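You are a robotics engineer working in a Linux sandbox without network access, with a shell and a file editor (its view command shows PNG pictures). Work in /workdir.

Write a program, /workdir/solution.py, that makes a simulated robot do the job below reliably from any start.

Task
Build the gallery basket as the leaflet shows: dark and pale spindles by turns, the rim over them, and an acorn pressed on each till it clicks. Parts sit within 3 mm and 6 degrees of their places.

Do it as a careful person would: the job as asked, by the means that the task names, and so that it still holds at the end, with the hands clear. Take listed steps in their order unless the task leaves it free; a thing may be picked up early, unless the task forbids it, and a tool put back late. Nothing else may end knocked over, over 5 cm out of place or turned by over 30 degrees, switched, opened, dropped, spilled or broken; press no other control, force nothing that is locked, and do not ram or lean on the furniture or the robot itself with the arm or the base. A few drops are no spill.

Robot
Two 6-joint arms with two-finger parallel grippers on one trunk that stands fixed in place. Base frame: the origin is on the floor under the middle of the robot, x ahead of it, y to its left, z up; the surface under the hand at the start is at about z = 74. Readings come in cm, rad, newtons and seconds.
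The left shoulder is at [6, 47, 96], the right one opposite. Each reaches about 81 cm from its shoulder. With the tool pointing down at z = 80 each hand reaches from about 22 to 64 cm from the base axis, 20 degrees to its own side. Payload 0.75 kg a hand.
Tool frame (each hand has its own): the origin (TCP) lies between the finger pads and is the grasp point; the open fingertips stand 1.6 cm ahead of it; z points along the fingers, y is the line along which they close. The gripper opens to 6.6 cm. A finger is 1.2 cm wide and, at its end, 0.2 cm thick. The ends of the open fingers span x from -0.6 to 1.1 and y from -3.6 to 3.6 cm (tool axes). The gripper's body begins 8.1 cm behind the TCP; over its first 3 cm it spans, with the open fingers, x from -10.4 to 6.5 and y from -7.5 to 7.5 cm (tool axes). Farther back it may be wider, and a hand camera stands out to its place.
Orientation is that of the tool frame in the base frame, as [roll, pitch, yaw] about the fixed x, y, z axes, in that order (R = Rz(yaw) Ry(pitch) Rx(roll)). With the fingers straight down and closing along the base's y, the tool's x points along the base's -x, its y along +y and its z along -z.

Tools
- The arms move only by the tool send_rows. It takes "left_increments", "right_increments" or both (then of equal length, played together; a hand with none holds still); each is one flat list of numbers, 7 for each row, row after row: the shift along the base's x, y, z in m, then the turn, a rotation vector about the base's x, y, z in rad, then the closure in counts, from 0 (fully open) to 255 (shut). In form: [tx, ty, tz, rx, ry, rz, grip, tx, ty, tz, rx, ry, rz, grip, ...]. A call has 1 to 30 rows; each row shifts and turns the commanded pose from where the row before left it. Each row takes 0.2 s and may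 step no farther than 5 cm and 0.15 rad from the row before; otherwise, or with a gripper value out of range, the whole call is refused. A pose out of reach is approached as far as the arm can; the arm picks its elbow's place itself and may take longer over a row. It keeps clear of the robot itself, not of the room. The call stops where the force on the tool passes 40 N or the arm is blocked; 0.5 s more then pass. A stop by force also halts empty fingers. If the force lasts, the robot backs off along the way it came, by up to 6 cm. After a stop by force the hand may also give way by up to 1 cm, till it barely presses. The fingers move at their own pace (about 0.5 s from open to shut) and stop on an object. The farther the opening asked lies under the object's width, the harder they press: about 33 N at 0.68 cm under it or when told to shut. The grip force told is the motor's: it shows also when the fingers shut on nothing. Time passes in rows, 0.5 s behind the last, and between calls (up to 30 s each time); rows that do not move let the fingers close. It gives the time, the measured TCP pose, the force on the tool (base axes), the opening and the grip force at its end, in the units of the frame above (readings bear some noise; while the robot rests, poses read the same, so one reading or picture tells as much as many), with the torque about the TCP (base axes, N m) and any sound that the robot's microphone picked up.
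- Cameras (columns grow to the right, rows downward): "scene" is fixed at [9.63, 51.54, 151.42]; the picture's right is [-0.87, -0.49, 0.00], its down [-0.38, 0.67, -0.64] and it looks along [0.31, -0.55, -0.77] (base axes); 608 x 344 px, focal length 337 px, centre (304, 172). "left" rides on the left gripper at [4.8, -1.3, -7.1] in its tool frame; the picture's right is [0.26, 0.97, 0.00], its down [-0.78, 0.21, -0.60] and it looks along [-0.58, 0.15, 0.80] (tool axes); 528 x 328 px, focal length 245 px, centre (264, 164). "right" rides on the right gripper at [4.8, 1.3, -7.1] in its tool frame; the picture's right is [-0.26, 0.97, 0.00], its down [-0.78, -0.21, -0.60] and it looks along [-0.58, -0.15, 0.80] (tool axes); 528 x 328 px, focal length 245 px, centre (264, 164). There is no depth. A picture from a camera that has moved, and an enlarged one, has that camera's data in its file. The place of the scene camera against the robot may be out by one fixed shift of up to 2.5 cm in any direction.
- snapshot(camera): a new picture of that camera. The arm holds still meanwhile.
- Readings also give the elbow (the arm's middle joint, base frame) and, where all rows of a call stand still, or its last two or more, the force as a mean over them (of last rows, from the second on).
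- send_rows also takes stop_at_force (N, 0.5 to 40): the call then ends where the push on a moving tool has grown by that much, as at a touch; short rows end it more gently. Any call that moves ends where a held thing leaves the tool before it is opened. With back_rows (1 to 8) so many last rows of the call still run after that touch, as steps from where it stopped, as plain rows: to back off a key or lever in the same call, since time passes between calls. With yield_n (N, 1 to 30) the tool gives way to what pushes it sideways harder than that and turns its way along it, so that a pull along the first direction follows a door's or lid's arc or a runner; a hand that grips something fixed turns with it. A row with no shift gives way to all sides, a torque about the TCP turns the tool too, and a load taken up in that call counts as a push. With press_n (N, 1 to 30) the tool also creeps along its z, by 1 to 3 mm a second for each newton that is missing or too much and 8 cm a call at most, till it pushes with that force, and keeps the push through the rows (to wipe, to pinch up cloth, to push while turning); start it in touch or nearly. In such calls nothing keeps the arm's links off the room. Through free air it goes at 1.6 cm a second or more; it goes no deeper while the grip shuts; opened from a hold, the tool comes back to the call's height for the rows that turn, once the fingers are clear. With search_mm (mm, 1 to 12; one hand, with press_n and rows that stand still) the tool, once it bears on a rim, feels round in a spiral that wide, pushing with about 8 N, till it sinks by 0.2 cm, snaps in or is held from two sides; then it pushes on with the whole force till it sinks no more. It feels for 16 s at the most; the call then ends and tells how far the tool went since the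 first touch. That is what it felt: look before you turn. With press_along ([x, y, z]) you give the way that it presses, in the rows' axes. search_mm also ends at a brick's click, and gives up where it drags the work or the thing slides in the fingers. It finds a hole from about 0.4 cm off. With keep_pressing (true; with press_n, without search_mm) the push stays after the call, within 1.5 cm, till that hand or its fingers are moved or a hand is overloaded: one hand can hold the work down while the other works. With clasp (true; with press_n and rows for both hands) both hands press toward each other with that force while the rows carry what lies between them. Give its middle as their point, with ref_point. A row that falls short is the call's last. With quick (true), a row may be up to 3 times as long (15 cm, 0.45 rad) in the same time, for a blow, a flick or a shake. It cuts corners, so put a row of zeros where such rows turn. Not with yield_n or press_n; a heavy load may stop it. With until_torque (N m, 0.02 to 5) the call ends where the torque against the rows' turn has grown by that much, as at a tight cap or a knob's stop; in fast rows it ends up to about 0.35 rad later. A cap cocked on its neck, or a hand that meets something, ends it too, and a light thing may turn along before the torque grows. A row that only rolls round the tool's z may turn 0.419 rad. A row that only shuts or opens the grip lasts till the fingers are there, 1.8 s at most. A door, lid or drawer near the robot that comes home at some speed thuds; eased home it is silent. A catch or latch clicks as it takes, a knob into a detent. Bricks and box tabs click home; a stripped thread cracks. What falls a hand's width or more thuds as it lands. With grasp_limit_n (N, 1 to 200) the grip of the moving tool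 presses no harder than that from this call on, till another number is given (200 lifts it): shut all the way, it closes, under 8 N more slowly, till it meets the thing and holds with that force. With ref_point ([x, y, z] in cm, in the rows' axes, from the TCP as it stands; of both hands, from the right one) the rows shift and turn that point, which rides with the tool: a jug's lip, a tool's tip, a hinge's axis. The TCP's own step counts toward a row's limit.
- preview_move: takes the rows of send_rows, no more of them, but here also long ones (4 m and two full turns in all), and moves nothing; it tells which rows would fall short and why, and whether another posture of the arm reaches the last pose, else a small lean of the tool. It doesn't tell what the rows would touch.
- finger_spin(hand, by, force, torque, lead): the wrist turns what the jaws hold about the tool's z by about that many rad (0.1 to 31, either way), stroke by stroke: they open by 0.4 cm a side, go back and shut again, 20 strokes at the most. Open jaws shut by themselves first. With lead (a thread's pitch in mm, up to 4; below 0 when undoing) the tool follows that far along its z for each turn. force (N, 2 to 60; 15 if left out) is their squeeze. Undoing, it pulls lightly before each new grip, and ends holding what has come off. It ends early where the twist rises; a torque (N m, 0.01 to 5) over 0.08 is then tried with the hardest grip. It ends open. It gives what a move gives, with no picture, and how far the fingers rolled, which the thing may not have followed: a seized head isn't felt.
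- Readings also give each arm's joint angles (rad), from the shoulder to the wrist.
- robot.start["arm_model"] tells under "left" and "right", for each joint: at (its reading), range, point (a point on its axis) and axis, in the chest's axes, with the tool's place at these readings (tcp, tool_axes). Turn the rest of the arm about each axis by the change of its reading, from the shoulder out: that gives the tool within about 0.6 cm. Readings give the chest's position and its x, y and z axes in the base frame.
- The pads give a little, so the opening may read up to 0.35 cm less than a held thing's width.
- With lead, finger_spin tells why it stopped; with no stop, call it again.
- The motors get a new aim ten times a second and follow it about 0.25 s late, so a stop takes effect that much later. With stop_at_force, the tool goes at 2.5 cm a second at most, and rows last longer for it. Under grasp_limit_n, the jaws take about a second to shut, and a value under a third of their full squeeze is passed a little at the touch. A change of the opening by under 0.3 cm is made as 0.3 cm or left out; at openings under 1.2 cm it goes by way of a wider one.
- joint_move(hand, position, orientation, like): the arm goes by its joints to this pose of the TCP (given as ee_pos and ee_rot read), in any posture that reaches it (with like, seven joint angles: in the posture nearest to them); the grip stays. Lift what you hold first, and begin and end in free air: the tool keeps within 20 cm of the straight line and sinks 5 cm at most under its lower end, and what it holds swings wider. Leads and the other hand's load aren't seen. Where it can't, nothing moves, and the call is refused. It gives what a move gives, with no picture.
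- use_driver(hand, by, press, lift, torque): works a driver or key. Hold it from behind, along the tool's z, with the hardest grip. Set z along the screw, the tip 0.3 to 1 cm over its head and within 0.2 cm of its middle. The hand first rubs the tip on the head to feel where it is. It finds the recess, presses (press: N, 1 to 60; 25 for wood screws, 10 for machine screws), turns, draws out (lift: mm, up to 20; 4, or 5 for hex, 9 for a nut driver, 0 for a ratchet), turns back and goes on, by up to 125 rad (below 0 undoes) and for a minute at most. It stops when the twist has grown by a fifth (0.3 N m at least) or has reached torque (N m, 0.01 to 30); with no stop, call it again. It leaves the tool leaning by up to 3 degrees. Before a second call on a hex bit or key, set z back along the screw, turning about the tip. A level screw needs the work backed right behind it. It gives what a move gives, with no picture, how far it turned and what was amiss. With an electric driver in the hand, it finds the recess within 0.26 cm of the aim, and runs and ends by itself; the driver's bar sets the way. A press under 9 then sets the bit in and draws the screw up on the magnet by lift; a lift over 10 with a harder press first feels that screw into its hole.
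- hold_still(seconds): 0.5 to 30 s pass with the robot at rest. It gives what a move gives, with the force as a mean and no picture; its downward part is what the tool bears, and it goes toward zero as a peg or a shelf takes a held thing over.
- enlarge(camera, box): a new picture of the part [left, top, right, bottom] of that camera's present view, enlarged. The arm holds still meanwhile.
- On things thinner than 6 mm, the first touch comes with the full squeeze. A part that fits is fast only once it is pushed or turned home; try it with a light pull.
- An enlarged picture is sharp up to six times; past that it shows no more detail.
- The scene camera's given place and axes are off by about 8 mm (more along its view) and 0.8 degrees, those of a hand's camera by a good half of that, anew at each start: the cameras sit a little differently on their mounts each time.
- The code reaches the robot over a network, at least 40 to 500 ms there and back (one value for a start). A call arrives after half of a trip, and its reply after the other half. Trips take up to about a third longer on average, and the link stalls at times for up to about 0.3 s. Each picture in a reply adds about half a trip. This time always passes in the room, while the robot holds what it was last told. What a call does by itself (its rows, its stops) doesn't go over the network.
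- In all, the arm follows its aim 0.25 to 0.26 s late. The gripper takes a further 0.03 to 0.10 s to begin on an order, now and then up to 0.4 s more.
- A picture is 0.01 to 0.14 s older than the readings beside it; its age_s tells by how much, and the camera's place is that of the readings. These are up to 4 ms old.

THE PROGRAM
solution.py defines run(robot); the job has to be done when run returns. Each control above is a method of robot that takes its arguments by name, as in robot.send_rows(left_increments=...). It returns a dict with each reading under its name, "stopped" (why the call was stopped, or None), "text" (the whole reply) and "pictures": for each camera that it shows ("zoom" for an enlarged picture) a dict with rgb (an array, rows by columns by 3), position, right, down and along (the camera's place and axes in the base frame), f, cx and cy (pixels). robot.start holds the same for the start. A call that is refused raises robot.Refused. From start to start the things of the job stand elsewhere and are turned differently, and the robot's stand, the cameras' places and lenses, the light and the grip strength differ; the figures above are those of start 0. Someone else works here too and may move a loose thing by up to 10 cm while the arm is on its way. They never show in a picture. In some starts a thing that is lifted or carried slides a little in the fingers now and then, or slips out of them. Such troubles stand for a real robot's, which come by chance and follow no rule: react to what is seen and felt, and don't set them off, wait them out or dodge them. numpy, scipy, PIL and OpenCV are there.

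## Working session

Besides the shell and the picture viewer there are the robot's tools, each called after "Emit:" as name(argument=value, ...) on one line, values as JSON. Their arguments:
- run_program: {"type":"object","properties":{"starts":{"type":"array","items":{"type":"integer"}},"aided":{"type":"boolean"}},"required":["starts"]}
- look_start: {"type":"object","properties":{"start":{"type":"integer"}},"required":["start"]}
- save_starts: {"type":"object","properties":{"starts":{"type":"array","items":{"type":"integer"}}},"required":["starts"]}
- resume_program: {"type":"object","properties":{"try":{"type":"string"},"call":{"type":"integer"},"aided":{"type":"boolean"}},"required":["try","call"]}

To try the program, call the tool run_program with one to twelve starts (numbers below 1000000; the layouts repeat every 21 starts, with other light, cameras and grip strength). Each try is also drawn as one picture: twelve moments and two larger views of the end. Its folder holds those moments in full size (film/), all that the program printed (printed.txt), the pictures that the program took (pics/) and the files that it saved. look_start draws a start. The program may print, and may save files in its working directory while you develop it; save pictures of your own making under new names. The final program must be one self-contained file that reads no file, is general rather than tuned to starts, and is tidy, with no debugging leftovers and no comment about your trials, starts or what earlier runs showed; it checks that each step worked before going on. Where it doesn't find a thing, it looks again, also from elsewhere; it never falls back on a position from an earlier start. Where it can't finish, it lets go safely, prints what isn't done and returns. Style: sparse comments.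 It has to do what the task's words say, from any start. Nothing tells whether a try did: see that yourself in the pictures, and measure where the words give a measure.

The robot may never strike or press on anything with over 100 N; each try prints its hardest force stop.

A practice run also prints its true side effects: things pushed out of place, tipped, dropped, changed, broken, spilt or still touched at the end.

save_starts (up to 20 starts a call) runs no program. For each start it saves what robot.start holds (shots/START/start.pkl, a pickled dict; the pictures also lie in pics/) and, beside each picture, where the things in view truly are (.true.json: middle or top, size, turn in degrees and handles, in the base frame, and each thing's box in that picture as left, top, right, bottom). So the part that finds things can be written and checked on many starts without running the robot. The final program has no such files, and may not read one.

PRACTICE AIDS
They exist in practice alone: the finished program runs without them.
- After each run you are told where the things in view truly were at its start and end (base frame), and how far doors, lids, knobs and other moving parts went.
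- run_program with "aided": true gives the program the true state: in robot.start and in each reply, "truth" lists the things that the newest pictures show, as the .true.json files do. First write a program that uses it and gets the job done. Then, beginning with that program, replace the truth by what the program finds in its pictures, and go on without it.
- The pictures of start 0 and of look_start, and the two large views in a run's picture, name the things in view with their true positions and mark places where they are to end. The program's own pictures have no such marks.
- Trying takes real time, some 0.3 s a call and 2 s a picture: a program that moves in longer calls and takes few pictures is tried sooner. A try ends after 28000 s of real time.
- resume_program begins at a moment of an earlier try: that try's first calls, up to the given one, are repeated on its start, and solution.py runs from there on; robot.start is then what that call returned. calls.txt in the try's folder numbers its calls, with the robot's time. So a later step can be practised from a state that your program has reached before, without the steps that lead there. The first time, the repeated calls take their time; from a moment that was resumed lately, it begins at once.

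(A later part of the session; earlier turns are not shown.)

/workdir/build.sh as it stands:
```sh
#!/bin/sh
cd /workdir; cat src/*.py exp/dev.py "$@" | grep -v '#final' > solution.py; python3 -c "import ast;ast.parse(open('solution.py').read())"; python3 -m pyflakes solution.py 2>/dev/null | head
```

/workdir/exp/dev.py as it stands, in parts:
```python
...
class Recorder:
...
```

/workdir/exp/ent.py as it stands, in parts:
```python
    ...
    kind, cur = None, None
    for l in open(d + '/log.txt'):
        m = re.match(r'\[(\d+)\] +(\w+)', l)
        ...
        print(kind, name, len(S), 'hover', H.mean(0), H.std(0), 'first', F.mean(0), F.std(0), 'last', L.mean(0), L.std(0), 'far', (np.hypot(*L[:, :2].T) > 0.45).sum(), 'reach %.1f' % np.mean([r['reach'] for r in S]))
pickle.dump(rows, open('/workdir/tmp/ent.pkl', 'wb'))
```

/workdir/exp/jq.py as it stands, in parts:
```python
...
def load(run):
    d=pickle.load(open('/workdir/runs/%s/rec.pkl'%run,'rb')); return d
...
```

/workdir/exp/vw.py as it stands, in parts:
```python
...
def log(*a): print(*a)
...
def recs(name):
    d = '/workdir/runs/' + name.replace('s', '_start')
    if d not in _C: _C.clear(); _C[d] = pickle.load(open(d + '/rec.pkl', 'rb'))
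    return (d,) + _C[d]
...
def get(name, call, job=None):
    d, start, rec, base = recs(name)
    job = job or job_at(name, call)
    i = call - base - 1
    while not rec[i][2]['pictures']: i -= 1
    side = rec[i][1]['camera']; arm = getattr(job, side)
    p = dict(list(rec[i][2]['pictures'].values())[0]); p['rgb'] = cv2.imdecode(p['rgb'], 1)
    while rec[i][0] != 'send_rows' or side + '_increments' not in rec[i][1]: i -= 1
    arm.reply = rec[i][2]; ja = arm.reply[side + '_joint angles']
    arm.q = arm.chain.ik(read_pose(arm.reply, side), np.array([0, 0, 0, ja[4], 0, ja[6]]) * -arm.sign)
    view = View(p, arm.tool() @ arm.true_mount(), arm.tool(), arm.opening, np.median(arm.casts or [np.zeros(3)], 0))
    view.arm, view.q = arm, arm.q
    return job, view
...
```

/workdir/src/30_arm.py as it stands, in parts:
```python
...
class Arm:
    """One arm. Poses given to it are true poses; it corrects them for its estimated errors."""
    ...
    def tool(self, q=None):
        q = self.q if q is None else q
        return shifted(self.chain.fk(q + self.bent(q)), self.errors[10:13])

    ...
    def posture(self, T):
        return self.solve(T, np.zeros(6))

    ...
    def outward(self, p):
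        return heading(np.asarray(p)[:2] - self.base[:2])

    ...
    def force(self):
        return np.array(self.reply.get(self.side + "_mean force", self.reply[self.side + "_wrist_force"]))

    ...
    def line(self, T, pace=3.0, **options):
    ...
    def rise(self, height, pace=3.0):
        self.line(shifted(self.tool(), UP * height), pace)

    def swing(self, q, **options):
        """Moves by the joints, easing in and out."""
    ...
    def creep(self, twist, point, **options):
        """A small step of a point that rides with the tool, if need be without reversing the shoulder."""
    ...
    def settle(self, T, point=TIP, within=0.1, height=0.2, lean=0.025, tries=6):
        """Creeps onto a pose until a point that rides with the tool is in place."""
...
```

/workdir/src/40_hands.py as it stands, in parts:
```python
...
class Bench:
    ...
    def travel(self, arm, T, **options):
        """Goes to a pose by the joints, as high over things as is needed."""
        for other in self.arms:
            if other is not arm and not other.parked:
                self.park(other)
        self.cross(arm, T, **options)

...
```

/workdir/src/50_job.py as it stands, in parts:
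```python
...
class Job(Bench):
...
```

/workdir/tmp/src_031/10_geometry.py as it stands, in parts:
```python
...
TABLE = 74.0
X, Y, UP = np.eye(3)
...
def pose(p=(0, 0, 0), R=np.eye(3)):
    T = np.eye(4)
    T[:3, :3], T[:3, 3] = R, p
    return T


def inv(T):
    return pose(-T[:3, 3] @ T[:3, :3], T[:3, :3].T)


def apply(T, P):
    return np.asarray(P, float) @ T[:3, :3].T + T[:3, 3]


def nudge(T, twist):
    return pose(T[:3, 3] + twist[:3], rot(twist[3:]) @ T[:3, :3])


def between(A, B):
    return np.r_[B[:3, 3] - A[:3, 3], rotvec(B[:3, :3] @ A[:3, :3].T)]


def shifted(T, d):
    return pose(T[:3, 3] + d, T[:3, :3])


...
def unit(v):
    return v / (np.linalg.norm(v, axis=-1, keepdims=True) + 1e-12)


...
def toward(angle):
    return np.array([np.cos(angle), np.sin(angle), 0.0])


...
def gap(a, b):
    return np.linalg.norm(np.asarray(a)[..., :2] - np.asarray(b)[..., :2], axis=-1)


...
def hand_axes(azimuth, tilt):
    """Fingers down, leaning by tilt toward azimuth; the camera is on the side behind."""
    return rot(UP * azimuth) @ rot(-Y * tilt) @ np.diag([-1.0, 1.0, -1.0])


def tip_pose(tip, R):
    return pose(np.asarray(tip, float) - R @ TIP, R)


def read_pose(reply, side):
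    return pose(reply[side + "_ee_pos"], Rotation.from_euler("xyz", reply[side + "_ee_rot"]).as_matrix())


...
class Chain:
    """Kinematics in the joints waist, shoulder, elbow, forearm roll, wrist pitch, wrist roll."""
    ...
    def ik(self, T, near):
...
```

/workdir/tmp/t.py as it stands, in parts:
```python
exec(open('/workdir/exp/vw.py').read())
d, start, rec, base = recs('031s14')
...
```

```bash
cd /workdir && cat > exp/ent2.py <<'E'
exec(open('/workdir/exp/vw.py').read())
np.set_printoptions(precision=1, suppress=True, linewidth=220)
rows = pickle.load(open('/workdir/tmp/ent.pkl', 'rb'))
run = sys.argv[1]
out = []
for s in sorted(set(r['start'] for r in rows)):
    if not os.path.exists('/workdir/runs/%s_start%d' % (run, s)): continue
    d, start, rec, base = recs('%ss%d' % (run, s))
    hovers = [int(l[1:l.index(']')]) for l in open(d + '/log.txt') if ' hover' in l]
    track = {}
    for side in ('left', 'right'):
        ch = Chain(start, side); C = read_pose(start, side); q = np.zeros(6)
        for i, (n, kw, r) in enumerate(rec):
            if n == 'send_rows' and side + '_increments' in kw:
                for row in np.array(kw[side + '_increments']).reshape(-1, 7): C = nudge(C, np.r_[row[:3] * 100, row[3:6]])
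                M = read_pose(r, side)
                if r['stopped']: C = M
                q = ch.ik(M, q); track[i + 1] = (side, q, ch.ik(C, q), r[side + '_wrist_force'])
    for r in rows:
        if r['start'] == s and r['call'] in hovers and r['call'] + 1 in track:
            c = r['call']
            seq = [track[k] for k in range(c - 2, c + 3) if k in track]
            if len(seq) == 5: out.append((r, seq))
pickle.dump(out, open('/workdir/tmp/ent2_%s.pkl' % run, 'wb'))
for r, seq in out[:60]:
    f = lambda k: '%s>%s' % ((seq[k][2] - seq[k - 1][2])[[1, 2, 4]] * 1000, (seq[k][1] - seq[k - 1][1])[[1, 2, 4]] * 1000)
    print(r['kind'][:2], 'ok ' if r['ok'] and not r['wig'] else 'BAD', 'q2 %.2f' % seq[2][1][2], 'lag', (seq[2][2] - seq[2][1])[[1, 2, 4]] * 1000, 'prev', f(2), 'first', f(3), 'dR %.2f dz %.2f' % tuple((r['pts'][1] - r['pts'][0])[[0, 2]]))
E
python3 exp/ent2.py 030 | sed -e 's/  */ /g' -e 's/\[ /[/g'
```

```text
sp ok q2 0.81 lag [16.7 -19.7 -5.3] prev [6.9 -17.4 12.9]>[8.6 -19.7 6.1] first [8.5 14.1 -16.2]>[2.7 9.8 -16.5] dR 0.08 dz -0.44
sp ok q2 0.66 lag [16. -25.4 -1.8] prev [0. 0.1 -3.6]>[1.1 -3.4 1.2] first [12.8 11.1 -11.6]>[1.6 13.1 -16.9] dR 0.01 dz -0.47
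sp BAD q2 1.21 lag [9.8 -24.5 9.5] prev [-0. -10.9 8.9]>[0.7 -15.6 14.9] first [11.4 10.4 -11.4]>[6.8 -0.2 -8.7] dR 0.13 dz -0.32
sp ok q2 1.09 lag [14. -27.2 19.7] prev [0. -0.2 3.9]>[-1.1 2.5 3.6] first [8.9 13.5 -16.2]>[4.3 6.6 -4.9] dR -0.21 dz -0.41
sp BAD q2 0.52 lag [17.1 -45.5 25.3] prev [2.2 -11.9 2.3]>[3.1 -6.4 3.1] first [3.2 16.8 -16.2]>[5.5 2.4 -11.8] dR 0.15 dz -0.37
sp ok q2 0.57 lag [-28.2 -26.2 14. ] prev [-0. 0.4 -5.5]>[-0.2 -0.9 -0.9] first [0. 18.9 -17.7]>[-1.4 13.8 -17.3] dR 0.08 dz -0.30
ac ok q2 1.03 lag [23.2 -32. 3.9] prev [0. -7.9 8.5]>[0.4 -5.6 5.2] first [9.2 15.9 -16.4]>[4.4 9.3 -12.1] dR -0.08 dz -0.49
ac BAD q2 0.63 lag [23.6 -38.4 -5.6] prev [1.2 -2. -2.9]>[3.3 -1.2 -2. ] first [3.5 11. -12. ]>[1.3 2.9 -18.1] dR 0.30 dz -0.11
sp ok q2 0.37 lag [-40.5 36. -65.3] prev [-2.5 -14.1 8.5]>[0.2 -22.3 17.4] first [2.2 12.6 -13.3]>[0.3 7.1 -9.6] dR 0.06 dz -0.23
sp ok q2 1.14 lag [52.8 -74.2 47.1] prev [0. -0.1 4.5]>[1.7 2.2 -1. ] first [11.9 6.5 -15. ]>[5.2 3.5 -6.2] dR -0.06 dz -0.36
sp ok q2 1.32 lag [31.7 -29. 5.3] prev [-0.1 -0.3 7.8]>[-0.2 2.3 3.9] first [13.7 5.2 -15.8]>[8.6 2.3 -13.8] dR 0.14 dz -0.46
sp BAD q2 0.55 lag [69.7 -125.3 56.4] prev [0.4 -1. 1.2]>[-0.4 5.2 -4.7] first [6.7 7.3 -13.8]>[6. -2.2 -7.8] dR 0.18 dz -0.27
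sp ok q2 0.55 lag [69.7 -125.3 56.4] prev [0.4 -1. 1.2]>[-0.4 5.2 -4.7] first [6.7 7.3 -13.8]>[6. -2.2 -7.8] dR 0.06 dz -0.42
sp ok q2 0.89 lag [10.9 -29.8 16.6] prev [-0. -14. 13.4]>[1. -2.1 12.1] first [8.1 13.9 -15.1]>[4.9 7.1 -10.1] dR -0.09 dz -0.49
sp ok q2 1.02 lag [12.9 -21.2 11.3] prev [0. -2. 9.2]>[1.4 -1.2 10.4] first [7.6 11.8 -14.5]>[2.1 14.7 -17.1] dR -0.13 dz -0.52
sp BAD q2 1.32 lag [13.6 -18.8 -1.9] prev [0. 0.4 -8.4]>[2.5 -5.2 0.8] first [14.7 9. -11.6]>[6.2 2.1 -20.4] dR 0.38 dz -0.30
sp ok q2 1.43 lag [-19.7 -15.4 3.1] prev [0. -0. 0.1]>[-1.7 4.5 -4.8] first [-0. 27.6 -35.1]>[-0.4 22.9 -33.4] dR -0.04 dz -0.50
sp ok q2 0.92 lag [15.2 -35.2 24. ] prev [0. -11.4 9.7]>[1. -13.3 12.3] first [9.4 14. -13.5]>[10.3 0.8 -8. ] dR -0.00 dz -0.58
sp ok q2 0.98 lag [11. -25.5 13.1] prev [2.8 -12.2 6.8]>[4.4 -11.4 3. ] first [7.1 15.6 -16.1]>[7.1 0.1 -10.3] dR 0.16 dz -0.37
sp ok q2 0.45 lag [7.2 -29.3 14. ] prev [-0. -10.6 1.5]>[8.6 -36.4 22.6] first [-0. 15.4 -16.6]>[1.4 24.9 -29.4] dR 0.03 dz -0.80
sp ok q2 0.62 lag [7.6 -29.6 13.3] prev [1.7 -2.6 -6.9]>[1.7 -3.5 -2.8] first [11.4 16. -12.2]>[5.2 12.1 -19.6] dR 0.03 dz -0.64
ac ok q2 0.96 lag [14.2 -21.8 3.1] prev [0.1 -10.4 8.7]>[2.3 -12.4 8.1] first [10.4 14.3 -14.5]>[1.1 17.4 -25.6] dR 0.01 dz -0.57
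ac ok q2 0.99 lag [11.7 -13.1 6.1] prev [0. -0.2 8. ]>[1.1 5.1 -2. ] first [6.7 11.3 -16.3]>[4.2 9.5 -13.5] dR -0.05 dz -0.49
ac BAD q2 1.03 lag [-28.5 -23.2 9.3] prev [0. 0.5 -7.9]>[-1.9 -2.9 -2.3] first [-0. 22.9 -23.3]>[0.4 8.1 -20.5] dR 0.19 dz -0.22
ac ok q2 1.00 lag [16. -21.6 20.9] prev [0.5 -1. 7.4]>[1.3 4. -1.8] first [6.9 11.1 -16.4]>[3.9 7.3 -7. ] dR -0.11 dz -0.42
ac ok q2 0.73 lag [21.6 -49.4 27.6] prev [2.5 -4.6 0.9]>[-0.9 -3.4 2.3] first [4. 17.6 -15.2]>[5. 2.4 -12.5] dR 0.14 dz -0.33
ac ok q2 0.92 lag [13.4 -16.9 5.3] prev [-0. -0.5 6.5]>[3.8 -0.7 6. ] first [9.4 6.2 -14.6]>[5.4 8.7 -16.1] dR 0.03 dz -0.52
sp ok q2 0.89 lag [12.9 -28. 11. ] prev [2.3 -11.8 8. ]>[0.5 -12.2 9.7] first [5.3 15.3 -14.4]>[4. 1.3 -13.2] dR 0.25 dz -0.22
sp BAD q2 0.90 lag [4.9 -11.1 0.6] prev [0. 0.2 -5.3]>[2.1 -4.1 -1. ] first [-0. 16.7 -20.4]>[-1.6 3.8 -16.3] dR 0.37 dz 0.00
sp ok q2 1.20 lag [8.2 -10.5 -0.9] prev [5.4 -7.9 0.1]>[9.7 -14.4 4.7] first [11.7 8.5 -11.4]>[6.3 -2.6 -11.6] dR 0.33 dz -0.24
sp BAD q2 0.54 lag [9.9 -28.7 15. ] prev [3.4 1.9 -7.4]>[4.5 -1.3 -3.2] first [4.6 14.7 -11.8]>[3.8 5.3 -14.1] dR 0.16 dz -0.35
sp ok q2 0.44 lag [10.2 -27.3 10.8] prev [5. -9.4 2.1]>[13.9 -28.1 14.2] first [2.6 9.9 -12.5]>[6.8 -2.6 -2.2] dR 0.00 dz -0.33
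sp ok q2 0.72 lag [17.4 -28.9 10. ] prev [5.5 -11.1 0.7]>[1.9 -0.2 -8.9] first [4.7 16.4 -16.1]>[4. 7.7 -9.5] dR -0.08 dz -0.47
sp ok q2 1.02 lag [14.4 -22.9 7.2] prev [0. -12.1 9.5]>[2.4 -15. 8.6] first [8.7 12.9 -16.2]>[9.1 -2. -5.2] dR 0.06 dz -0.42
sp ok q2 1.18 lag [8. -14.1 -0.6] prev [-0. -0.2 4.5]>[0.8 -2. 6.1] first [0. 24.8 -26.5]>[-1.5 13. -17.5] dR 0.01 dz -0.27
sp ok q2 0.74 lag [7.4 -17.8 2.3] prev [0. -12.1 9.3]>[3.2 -11.8 10.6] first [14.3 11.7 -12.7]>[10.3 1.2 -7.6] dR -0.03 dz -0.64
ri ok q2 0.91 lag [18.7 -32.5 10.7] prev [1. -1.6 -3. ]>[0.4 -1.5 0.1] first [8.6 16.2 -11.6]>[5.3 8.2 -13.5] dR -0.01 dz -0.52
ac ok q2 1.11 lag [11.5 -3.8 2.8] prev [0. 0.1 1. ]>[0.6 0.3 0. ] first [8. 6.9 -15.9]>[7.1 3.1 -12.1] dR 0.08 dz -0.45
ac BAD q2 0.85 lag [9.6 -2.7 -17.3] prev [1.6 -4.4 -1.6]>[2.9 -6. -0. ] first [6.6 13.8 -11.5]>[3.5 1.9 -17.5] dR 0.29 dz -0.24
ac BAD q2 1.39 lag [-25.7 8.6 -3.4] prev [-0. -0.7 2.4]>[1.7 -1.5 -0.2] first [0. 33.2 -47.6]>[-4.3 31.5 -38.2] dR -0.30 dz -0.51
ac BAD q2 1.38 lag [16.4 -8.3 -15.2] prev [0. 0.8 -3. ]>[1.7 -0.8 -0.4] first [10.8 6.4 -11.6]>[7.6 -0.2 -21.5] dR 0.33 dz -0.22
ac ok q2 0.83 lag [12.5 -13.6 -0.1] prev [7.5 -18.9 9.9]>[9.3 -22.9 13.6] first [8.6 12.7 -12.7]>[4.6 3.5 -16.1] dR 0.20 dz -0.33
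ac ok q2 0.59 lag [14.6 -9. -0.6] prev [0. -0.7 4.2]>[1.1 -5.8 13.8] first [3.5 8.5 -11.9]>[4.8 -0.8 -4. ] dR 0.05 dz -0.25
ac BAD q2 0.47 lag [7.1 3.2 -7.7] prev [0. 0.2 -1.1]>[6. -15.3 9.3] first [2.3 10.5 -12.8]>[-1.6 9.9 -20.2] dR 0.22 dz -0.13
ac ok q2 0.85 lag [11.9 8.2 -5.1] prev [2.1 5.3 -4.6]>[3.7 0.1 1.3] first [7. 5.5 -10.8]>[2.4 15.2 -19.6] dR -0.07 dz -0.55
sp BAD q2 0.89 lag [12.9 -28. 11. ] prev [2.3 -11.8 8. ]>[0.5 -12.2 9.7] first [5.3 15.3 -14.4]>[4. 1.3 -13.2] dR 0.14 dz -0.24
sp ok q2 1.03 lag [13.2 -21.7 10. ] prev [0. -6.9 9.3]>[-0.1 -6.5 6.6] first [8. 15.3 -16.1]>[8. -0.4 -3.6] dR -0.03 dz -0.40
sp BAD q2 1.32 lag [15.5 -13.3 -0.2] prev [5.8 -21.1 13.4]>[6. -19.9 1.8] first [7.8 14.8 -16.7]>[3.5 2.2 -16.7] dR 0.33 dz -0.22
sp ok q2 1.41 lag [-24.5 2.5 -6.9] prev [0. 6.8 -6.5]>[-2. 11.4 -9.4] first [-0. 22.4 -30.5]>[0.4 17.6 -23. ] dR -0.12 dz -0.47
sp BAD q2 0.84 lag [7.7 -28.6 12.5] prev [0. -1.6 12.6]>[1.7 -3. 11.4] first [12.8 5.4 -11.9]>[8.6 -3.5 -14.1] dR 0.35 dz -0.30
sp BAD q2 0.86 lag [-32. -31.7 19. ] prev [0. -10.8 13.9]>[-0.8 -0.9 12.9] first [0. 27. -27.1]>[-0.7 7.2 -15.4] dR 0.18 dz -0.10
sp BAD q2 0.80 lag [8.3 -33. 14.3] prev [2.1 -3.4 -1.1]>[3.6 -7.1 4.3] first [6.8 12.1 -10.9]>[4.2 1. -11.1] dR 0.19 dz -0.22
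sp BAD q2 0.75 lag [7.5 -28.7 13.9] prev [1.3 -10.8 9.6]>[1.1 -9.2 10.1] first [7. 16.4 -15.6]>[2. 10.3 -19.4] dR 0.15 dz -0.37
sp BAD q2 1.24 lag [5.9 -14.3 6.2] prev [0. -0.2 7.3]>[0.9 -2.2 0.4] first [13.2 6.9 -16.4]>[8.2 4.3 -16.4] dR 0.14 dz -0.51
sp ok q2 1.29 lag [-29.3 -5.5 2.1] prev [0. 0. -0.3]>[-1.4 3.5 -7.4] first [-0. 28. -31.2]>[-2.3 24.7 -29.3] dR -0.16 dz -0.53
ri ok q2 0.87 lag [-4.3 -2.5 7.7] prev [0. -0.1 3.1]>[0.5 -0.2 -0.4] first [6. 14.4 -16.5]>[7.4 4.9 -8.6] dR -0.03 dz -0.54
ac ok q2 1.21 lag [8.2 -6. 0.1] prev [0.2 -0.4 -0.5]>[-0.2 1.9 -1.6] first [8.5 9.6 -14.7]>[5.8 5.1 -9.3] dR -0.03 dz -0.42
ac ok q2 1.30 lag [-24.6 -1.8 -9.2] prev [0. -0.4 -7.9]>[-0.9 1.6 -11.7] first [0. 26.3 -29.7]>[0.9 14.9 -22.8] dR -0.03 dz -0.45
ac ok q2 1.18 lag [19. -10.2 4.5] prev [4.9 -6.5 -1.2]>[0.9 -1.5 -11.4] first [6.1 15.4 -16.5]>[10.4 6.5 -12.9] dR -0.05 dz -0.70
ac ok q2 0.60 lag [4.2 2.1 -4.6] prev [9.1 -12.6 -2. ]>[7.7 -11. 0.5] first [3.4 15.6 -12. ]>[-1.1 20.7 -22.7] dR -0.03 dz -0.54
```

```bash
cd /workdir && cat > exp/fun.py <<'E'


def _trace(arm, point, mouthT, trace):
    trace.append(apply(arm.tool(), point) - apply(mouthT, point))

def fb_lower(arm, T, point, give, step, gain, dead):
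    goal, lag = apply(T, point), 0.0
    off = apply(arm.tool(), point) - goal
    while off[2] > 0.08 and lag < give:
        aim = max(off[2] - min(step, give + 0.1 - lag), -0.1)
        side = -gain * unit(off[:2]) * max(np.hypot(*off[:2]) - dead, 0)
        arm.creep(np.r_[side, aim - off[2], 0, 0, 0], point, rest=1)
        off = apply(arm.tool(), point) - goal
        lag = max(lag + off[2] - aim, 0)
    return off[2]

def funnel(arm, T, point, step, gain, within, rest):
    for _ in range(12):
        shift, turn = apply(T, point) - apply(arm.tool(), point), between(arm.tool(), T)[3:]
        wide = np.hypot(*shift[:2])
        if shift[2] > -0.12 and wide < within: return
        down = np.clip(shift[2] + 1.5 * max(wide - within, 0), -step, 0)
        if shift[2] > 0.15: down = shift[2]
        arm.creep(np.r_[gain * shift[:2], down, 0.3 * turn], point, rest=rest)

def sA(arm, M, foot):
    arm.line(shifted(M, UP * 0.9), 0.7); arm.settle(shifted(M, UP * 0.4), foot, within=0.09)
    return fb_lower(arm, shifted(M, -UP * 0.6), foot, 0.4, 0.45, 0, 0)
def sB(arm, M, foot):
    arm.line(shifted(M, UP * 0.9), 0.7); arm.settle(shifted(M, UP * 0.4), foot, within=0.09)
    return fb_lower(arm, shifted(M, -UP * 0.6), foot, 0.4, 0.22, 0.9, 0.0)
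def sC(arm, M, foot):
    arm.line(shifted(M, UP * 1.3), 0.7); arm.settle(shifted(M, UP * 0.9), foot, within=0.15, height=0.3)
    funnel(arm, shifted(M, UP * 0.15), foot, 0.3, 0.8, 0.1, 1)
    return fb_lower(arm, shifted(M, -UP * 0.6), foot, 0.4, 0.3, 0.8, 0.0)
def sD(arm, M, foot):
    arm.line(shifted(M, UP * 1.3), 0.7); arm.settle(shifted(M, UP * 0.9), foot, within=0.15, height=0.3)
    return fb_lower(arm, shifted(M, -UP * 0.6), foot, 0.6, 0.25, 0.8, 0.0)

def run(robot):
    robot = Recorder(robot)
    job = Job(robot)
    for arm in job.arms: arm.rise(max(0, TABLE + 32 - arm.tool()[2, 3]))
    rng = np.random.default_rng(int(robot.start['left_ee_pos'][0] * 100))
    res = []
    play = Arm.play
    state = {}
    def tplay(self, *a, **k):
        play(self, *a, **k)
        if state: _trace(self, state['foot'], state['M'], state['trace'])
    Arm.play = tplay
    for arm in job.arms:
        job.travel(arm, pose((36, arm.sign * 5, 96), hand_axes(arm.outward((36, 0)), 0.1)))
        for k in range(NTRIAL):
            p = np.array([36, 0, 0]) + toward(rng.uniform(0, 6.28)) * 7.75
            reach = gap(p, arm.base); lean = np.clip((reach - 53) * 0.03, -0.1, 0.4)
            long = k % 2
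            M = tip_pose(p + UP * 84.5, hand_axes(arm.outward(p), lean))
            foot = apply(inv(M), p + UP * (84.5 - (7.7 if long else 0.4)))
            for s in rng.permutation(len(STRATS)):
                state.clear()
                try:
                    arm.swing(arm.posture(shifted(M, np.r_[rng.uniform(-5, 5, 2), 7] - 3 * toward(arm.outward(p)))))
                    arm.swing(arm.posture(shifted(M, UP * 2.5)), rest=1)
                    state.update(foot=foot, M=M, trace=[])
                    left = STRATS[s](arm, M, foot)
                    res.append((s, long, reach, arm.outward(p), left, np.array(state['trace'])))
                except Trouble as e: log('T', e)
    state.clear()
    _pickle.dump(res, open('res.pkl', 'wb'))
STRATS, NTRIAL = [sA, sB, sC, sD], 8
E
cat > exp/funs.py <<'E'
import sys, glob, pickle, numpy as np
np.set_printoptions(precision=3, suppress=True, linewidth=200)
res = sum((pickle.load(open(f, 'rb')) for f in glob.glob('/workdir/runs/%s_*/res.pkl' % sys.argv[1])), [])
for s in sorted(set(r[0] for r in res)):
    for long in (0, 1):
        E, N, B = [], [], []
        for _, l, reach, az, left, tr in res:
            if _ != s or l != long: continue
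            B.append(left > 0.2); N.append(len(tr))
            k = np.argmax(tr[:, 2] < -0.08)
            if tr[k, 2] >= -0.08 or k == 0: continue
            u = (tr[k - 1, 2] + 0.08) / (tr[k - 1, 2] - tr[k, 2]); p = tr[k - 1] + u * (tr[k] - tr[k - 1])
            E.append((p[0] * np.cos(az) + p[1] * np.sin(az), p[1] * np.cos(az) - p[0] * np.sin(az)))
        E = np.array(E); r = np.hypot(*E.T)
        print(s, long, len(N), 'crossed', len(E), 'mean', E.mean(0), 'sd', E.std(0), 'p90 %.2f' % np.percentile(r, 90), '>0.15: %.2f >0.22: %.2f' % ((r > 0.15).mean(), (r > 0.22).mean()), 'calls %.1f' % np.mean(N), 'false block %.2f' % np.mean(B))
E
./build.sh exp/fun.py
```

```text
(no output)
```

Emit:
run_program(starts=[0,1,2,3,4,5])

```text
start 0: the program ran to its end; ended at 627 s after 601 calls; force stops 0; side effects: none; picture: runs/032_start0/film.png
truly, at the start (base frame, cm): basket dish middle [45.2, -5.1, 74.9], turned -89.0 degrees; walnut spindle middle [59.2, -23.4, 79.6], turned 91.0 degrees; maple spindle middle [54.5, 33.0, 79.6], turned 85.0 degrees; walnut spindle middle [59.3, -28.4, 79.6], turned 91.0 degrees; maple spindle middle [54.1, 28.0, 79.6], turned 85.0 degrees; walnut spindle middle [59.4, -33.4, 79.6], turned 91.0 degrees; maple spindle middle [53.6, 23.1, 79.6], turned 85.0 degrees; walnut spindle middle [59.5, -38.4, 79.6], turned 91.0 degrees; maple spindle middle [53.2, 18.1, 79.6], turned 85.0 degrees; basket rim middle [37.6, 24.1, 74.6], turned 108.0 degrees; acorn finial middle [48.9, -34.6, 74.9], turned 158.0 degrees; acorn finial middle [41.2, -25.6, 74.9], turned -33.0 degrees; acorn finial middle [38.7, -33.4, 74.9], turned -76.0 degrees; acorn finial middle [29.6, -2.3, 74.9], turned 57.0 degrees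; acorn finial middle [41.9, -38.7, 74.9], turned -132.0 degrees; acorn finial middle [51.5, -29.6, 74.9], turned 178.0 degrees
truly, at the end (base frame, cm): basket dish middle [45.2, -5.1, 74.9], turned -89.0 degrees; walnut spindle middle [59.2, -23.4, 79.6], turned 91.0 degrees; maple spindle middle [54.5, 33.0, 79.6], turned 85.0 degrees; walnut spindle middle [59.3, -28.4, 79.6], turned 91.0 degrees; maple spindle middle [54.1, 28.0, 79.6], turned 85.0 degrees; walnut spindle middle [59.4, -33.4, 79.6], turned 91.0 degrees; maple spindle middle [53.6, 23.1, 79.6], turned 85.0 degrees; walnut spindle middle [59.5, -38.4, 79.6], turned 91.0 degrees; maple spindle middle [53.2, 18.1, 79.6], turned 85.0 degrees; basket rim middle [37.6, 24.1, 74.6], turned 108.0 degrees; acorn finial middle [48.9, -34.6, 74.9], turned 158.0 degrees; acorn finial middle [29.6, -2.3, 74.9], turned 57.0 degrees; acorn finial middle [51.5, -29.6, 74.9], turned 178.0 degrees; acorn finial middle [31.6, -9.4, 74.9], turned 38.0 degrees; drilled spindle block middle [53.9, 25.5, 75.0], turned -95.0 degrees; drilled spindle block middle [59.4, -30.9, 75.0], turned -89.0 degrees

start 1: the program ran to its end; ended at 714 s after 637 calls; force stops 0; side effects: none; picture: runs/032_start1/film.png
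truly, at the start (base frame, cm): basket dish middle [45.0, 18.4, 74.9], turned -179.0 degrees; walnut spindle middle [52.8, 1.1, 79.6], turned 98.0 degrees; maple spindle middle [61.3, 39.6, 79.6], turned 88.0 degrees; walnut spindle middle [53.5, -3.9, 79.6], turned 98.0 degrees; maple spindle middle [61.2, 34.6, 79.6], turned 88.0 degrees; walnut spindle middle [54.2, -8.8, 79.6], turned 98.0 degrees; maple spindle middle [61.1, 29.6, 79.6], turned 88.0 degrees; walnut spindle middle [55.0, -13.8, 79.6], turned 98.0 degrees; maple spindle middle [60.9, 24.6, 79.6], turned 88.0 degrees; basket rim middle [40.9, 45.0, 74.6], turned 179.0 degrees; acorn finial middle [61.3, -7.9, 74.9], turned 63.0 degrees; acorn finial middle [38.5, -10.7, 74.9], turned 124.0 degrees; acorn finial middle [67.2, -21.9, 74.9], turned 145.0 degrees; acorn finial middle [37.5, 4.9, 74.9], turned 61.0 degrees; acorn finial middle [31.4, -23.5, 74.9], turned 58.0 degrees; acorn finial middle [45.2, -12.7, 74.9], turned -127.0 degrees
truly, at the end (base frame, cm): basket dish middle [45.0, 18.4, 74.9], turned -179.0 degrees; walnut spindle middle [52.8, 1.1, 79.6], turned 98.0 degrees; maple spindle middle [61.3, 39.6, 79.6], turned 88.0 degrees; walnut spindle middle [53.5, -3.9, 79.6], turned 98.0 degrees; maple spindle middle [61.2, 34.6, 79.6], turned 88.0 degrees; walnut spindle middle [54.2, -8.8, 79.6], turned 98.0 degrees; maple spindle middle [61.1, 29.6, 79.6], turned 88.0 degrees; walnut spindle middle [55.0, -13.8, 79.6], turned 98.0 degrees; maple spindle middle [60.9, 24.6, 79.6], turned 88.0 degrees; basket rim middle [40.9, 45.0, 74.6], turned 179.0 degrees; acorn finial middle [61.3, -7.9, 74.9], turned 63.0 degrees; acorn finial middle [67.2, -21.9, 74.9], turned 145.0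 degrees; acorn finial middle [37.5, 4.9, 74.9], turned 61.0 degrees; acorn finial middle [31.4, -23.5, 74.9], turned 58.0 degrees; acorn finial middle [45.2, -12.7, 74.9], turned -127.0 degrees; acorn finial middle [28.2, 0.1, 74.9], turned -70.0 degrees

start 2: the program ran to its end; ended at 792 s after 599 calls; force stops 0; side effects: none; picture: runs/032_start2/film.png
truly, at the start (base frame, cm): basket dish middle [49.6, -3.7, 74.9], turned -91.0 degrees; walnut spindle middle [56.1, -19.0, 79.6], turned 94.0 degrees; maple spindle middle [60.6, 29.7, 79.6], turned 71.0 degrees; walnut spindle middle [56.5, -24.0, 79.6], turned 94.0 degrees; maple spindle middle [59.0, 25.0, 79.6], turned 71.0 degrees; walnut spindle middle [56.9, -28.9, 79.6], turned 94.0 degrees; maple spindle middle [57.3, 20.3, 79.6], turned 71.0 degrees; walnut spindle middle [57.3, -33.9, 79.6], turned 94.0 degrees; maple spindle middle [55.7, 15.6, 79.6], turned 71.0 degrees; basket rim middle [36.8, 20.2, 74.6], turned -178.0 degrees; acorn finial middle [62.6, -3.3, 74.9], turned -76.0 degrees; acorn finial middle [29.6, -13.3, 74.9], turned 46.0 degrees; acorn finial middle [48.5, -29.8, 74.9], turned -84.0 degrees; acorn finial middle [31.4, -2.0, 74.9], turned -139.0 degrees; acorn finial middle [62.9, -8.2, 74.9], turned 124.0 degrees; acorn finial middle [42.4, -16.1, 74.9], turned 51.0 degrees
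truly, at the end (base frame, cm): basket dish middle [49.6, -3.7, 74.9], turned -91.0 degrees; walnut spindle middle [56.1, -19.0, 79.6], turned 94.0 degrees; maple spindle middle [60.6, 29.7, 79.6], turned 71.0 degrees; walnut spindle middle [56.5, -24.0, 79.6], turned 94.0 degrees; maple spindle middle [59.0, 25.0, 79.6], turned 71.0 degrees; walnut spindle middle [56.9, -28.9, 79.6], turned 94.0 degrees; maple spindle middle [57.3, 20.3, 79.6], turned 71.0 degrees; walnut spindle middle [57.3, -33.9, 79.6], turned 94.0 degrees; maple spindle middle [55.7, 15.6, 79.6], turned 71.0 degrees; basket rim middle [36.8, 20.2, 74.6], turned -178.0 degrees; acorn finial middle [62.6, -3.3, 74.9], turned -76.0 degrees; acorn finial middle [29.6, -13.3, 74.9], turned 46.0 degrees; acorn finial middle [48.5, -29.8, 74.9], turned -84.0 degrees; acorn finial middle [31.4, -2.0, 74.9], turned -139.0 degrees; acorn finial middle [62.9, -8.2, 74.9], turned 124.0 degrees; acorn finial middle [42.4, -16.1, 74.9], turned 51.0 degrees

start 3: the program ran to its end; ended at 708 s after 605 calls; force stops 0; side effects: none; picture: runs/032_start3/film.png
truly, at the start (base frame, cm): basket dish middle [42.8, 7.5, 74.9], turned -8.0 degrees; walnut spindle middle [53.8, -14.7, 79.6], turned 93.0 degrees; maple spindle middle [53.5, 38.2, 79.6], turned 118.0 degrees; walnut spindle middle [54.0, -19.7, 79.6], turned 93.0 degrees; maple spindle middle [55.9, 33.8, 79.6], turned 118.0 degrees; walnut spindle middle [54.3, -24.7, 79.6], turned 93.0 degrees; maple spindle middle [58.3, 29.4, 79.6], turned 118.0 degrees; walnut spindle middle [54.6, -29.7, 79.6], turned 93.0 degrees; maple spindle middle [60.7, 25.0, 79.6], turned 118.0 degrees; basket rim middle [36.5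, 35.4, 74.6], turned -71.0 degrees; acorn finial middle [35.7, -10.3, 74.9], turned -147.0 degrees; acorn finial middle [57.7, -1.5, 74.9], turned -147.0 degrees; acorn finial middle [44.1, -17.8, 74.9], turned 175.0 degrees; acorn finial middle [36.4, -19.7, 74.9], turned -175.0 degrees; acorn finial middle [37.5, -36.8, 74.9], turned -167.0 degrees; acorn finial middle [47.6, -7.9, 74.9], turned -4.0 degrees
truly, at the end (base frame, cm): basket dish middle [42.8, 7.5, 74.9], turned -8.0 degrees; walnut spindle middle [53.8, -14.7, 79.6], turned 93.0 degrees; maple spindle middle [53.5, 38.2, 79.6], turned 118.0 degrees; walnut spindle middle [54.0, -19.7, 79.6], turned 93.0 degrees; maple spindle middle [55.9, 33.8, 79.6], turned 118.0 degrees; walnut spindle middle [54.3, -24.7, 79.6], turned 93.0 degrees; maple spindle middle [58.3, 29.4, 79.6], turned 118.0 degrees; walnut spindle middle [54.6, -29.7, 79.6], turned 93.0 degrees; maple spindle middle [60.7, 25.0, 79.6], turned 118.0 degrees; basket rim middle [36.5, 35.4, 74.6], turned -71.0 degrees; acorn finial middle [35.7, -10.3, 74.9], turned -147.0 degrees; acorn finial middle [59.5, 11.5, 74.9], turned 114.0 degrees; acorn finial middle [57.7, -1.5, 74.9], turned -147.0 degrees; acorn finial middle [44.1, -17.8, 74.9], turned 175.0 degrees; acorn finial middle [36.4, -19.7, 74.9], turned -175.0 degrees; acorn finial middle [37.5, -36.8, 74.9], turned -167.0 degrees

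start 4: the program ran to its end; ended at 763 s after 618 calls; force stops 0; side effects: none; picture: runs/032_start4/film.png
truly, at the start (base frame, cm): basket dish middle [49.0, 6.5, 74.9], turned -90.0 degrees; walnut spindle middle [60.7, -7.1, 79.6], turned 87.0 degrees; maple spindle middle [57.1, 35.9, 79.6], turned 114.0 degrees; walnut spindle middle [60.4, -12.1, 79.6], turned 87.0 degrees; maple spindle middle [59.1, 31.3, 79.6], turned 114.0 degrees; walnut spindle middle [60.2, -17.1, 79.6], turned 87.0 degrees; maple spindle middle [61.1, 26.7, 79.6], turned 114.0 degrees; walnut spindle middle [59.9, -22.1, 79.6], turned 87.0 degrees; maple spindle middle [63.1, 22.1, 79.6], turned 114.0 degrees; basket rim middle [41.3, 33.4, 74.6], turned 106.0 degrees; acorn finial middle [73.0, -24.0, 74.9], turned -78.0 degrees; acorn finial middle [64.2, 8.9, 74.9], turned 175.0 degrees; acorn finial middle [32.1, 14.6, 74.9], turned -136.0 degrees; acorn finial middle [45.2, 18.8, 74.9], turned 145.0 degrees; acorn finial middle [27.2, 14.6, 74.9], turned -171.0 degrees; acorn finial middle [35.5, -1.7, 74.9], turned -21.0 degrees
truly, at the end (base frame, cm): basket dish middle [49.0, 6.5, 74.9], turned -90.0 degrees; walnut spindle middle [60.7, -7.1, 79.6], turned 87.0 degrees; maple spindle middle [57.1, 35.9, 79.6], turned 114.0 degrees; walnut spindle middle [60.4, -12.1, 79.6], turned 87.0 degrees; maple spindle middle [59.1, 31.3, 79.6], turned 114.0 degrees; walnut spindle middle [60.2, -17.1, 79.6], turned 87.0 degrees; maple spindle middle [61.1, 26.7, 79.6], turned 114.0 degrees; walnut spindle middle [59.9, -22.1, 79.6], turned 87.0 degrees; maple spindle middle [63.1, 22.1, 79.6], turned 114.0 degrees; basket rim middle [41.3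, 33.4, 74.6], turned 106.0 degrees; acorn finial middle [73.0, -24.0, 74.9], turned -78.0 degrees; acorn finial middle [64.2, 8.9, 74.9], turned 175.0 degrees; acorn finial middle [32.1, 14.6, 74.9], turned -136.0 degrees; acorn finial middle [45.2, 18.8, 74.9], turned 145.0 degrees; acorn finial middle [27.2, 14.6, 74.9], turned -171.0 degrees; acorn finial middle [35.5, -1.7, 74.9], turned -21.0 degrees

start 5: the program ran to its end; ended at 700 s after 649 calls; force stops 0; side effects: none; picture: runs/032_start5/film.png
truly, at the start (base frame, cm): basket dish middle [43.1, 17.3, 74.9], turned -89.0 degrees; walnut spindle middle [48.9, -4.8, 79.6], turned 88.0 degrees; maple spindle middle [49.8, 47.4, 79.6], turned 78.0 degrees; walnut spindle middle [48.8, -9.8, 79.6], turned 88.0 degrees; maple spindle middle [48.8, 42.5, 79.6], turned 78.0 degrees; walnut spindle middle [48.6, -14.8, 79.6], turned 88.0 degrees; maple spindle middle [47.7, 37.6, 79.6], turned 78.0 degrees; walnut spindle middle [48.4, -19.8, 79.6], turned 88.0 degrees; maple spindle middle [46.7, 32.7, 79.6], turned 78.0 degrees; basket rim middle [28.8, 38.9, 74.6], turned 170.0 degrees; acorn finial middle [54.5, 0.6, 74.9], turned 37.0 degrees; acorn finial middle [59.1, -5.7, 74.9], turned -33.0 degrees; acorn finial middle [37.8, -9.0, 74.9], turned -7.0 degrees; acorn finial middle [65.6, -18.0, 74.9], turned -59.0 degrees; acorn finial middle [49.8, 1.6, 74.9], turned 100.0 degrees; acorn finial middle [28.3, -1.0, 74.9], turned 16.0 degrees
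truly, at the end (base frame, cm): basket dish middle [43.1, 17.3, 74.9], turned -89.0 degrees; walnut spindle middle [48.9, -4.8, 79.6], turned 88.0 degrees; maple spindle middle [49.8, 47.4, 79.6], turned 78.0 degrees; walnut spindle middle [48.8, -9.8, 79.6], turned 88.0 degrees; maple spindle middle [48.8, 42.5, 79.6], turned 78.0 degrees; walnut spindle middle [48.6, -14.8, 79.6], turned 88.0 degrees; maple spindle middle [47.7, 37.6, 79.6], turned 78.0 degrees; walnut spindle middle [48.4, -19.8, 79.6], turned 88.0 degrees; maple spindle middle [46.7, 32.7, 79.6], turned 78.0 degrees; basket rim middle [28.8, 38.9, 74.6], turned 170.0 degrees; acorn finial middle [54.5, 0.6, 74.9], turned 37.0 degrees; acorn finial middle [59.1, -5.7, 74.9], turned -33.0 degrees; acorn finial middle [37.8, -9.0, 74.9], turned -7.0 degrees; acorn finial middle [65.6, -18.0, 74.9], turned -59.0 degrees; acorn finial middle [49.8, 1.6, 74.9], turned 100.0 degrees; acorn finial middle [28.3, -1.0, 74.9], turned 16.0 degrees
```

```bash
cd /workdir; python3 exp/funs.py 032; grep -h " T " runs/032_*/log.txt | head -5
```

```text
0 0 48 crossed 47 mean [-0.022  0.003] sd [0.083 0.052] p90 0.16 >0.15: 0.13 >0.22: 0.00 calls 6.2 false block 0.02
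0 1 48 crossed 48 mean [-0.051  0.009] sd [0.153 0.063] p90 0.27 >0.15: 0.38 >0.22: 0.15 calls 6.4 false block 0.00
1 0 48 crossed 48 mean [-0.025  0.002] sd [0.07  0.043] p90 0.13 >0.15: 0.06 >0.22: 0.00 calls 7.5 false block 0.02
1 1 48 crossed 46 mean [-0.047  0.01 ] sd [0.126 0.052] p90 0.20 >0.15: 0.30 >0.22: 0.09 calls 8.2 false block 0.04
2 0 48 crossed 48 mean [-0.038 -0.005] sd [0.085 0.049] p90 0.13 >0.15: 0.10 >0.22: 0.02 calls 8.4 false block 0.02
2 1 48 crossed 48 mean [-0.058 -0.002] sd [0.138 0.044] p90 0.24 >0.15: 0.27 >0.22: 0.15 calls 9.4 false block 0.02
3 0 48 crossed 48 mean [-0.052  0.008] sd [0.108 0.047] p90 0.21 >0.15: 0.25 >0.22: 0.06 calls 7.3 false block 0.00
3 1 48 crossed 48 mean [-0.092 -0.005] sd [0.114 0.053] p90 0.24 >0.15: 0.40 >0.22: 0.12 calls 7.2 false block 0.00
```

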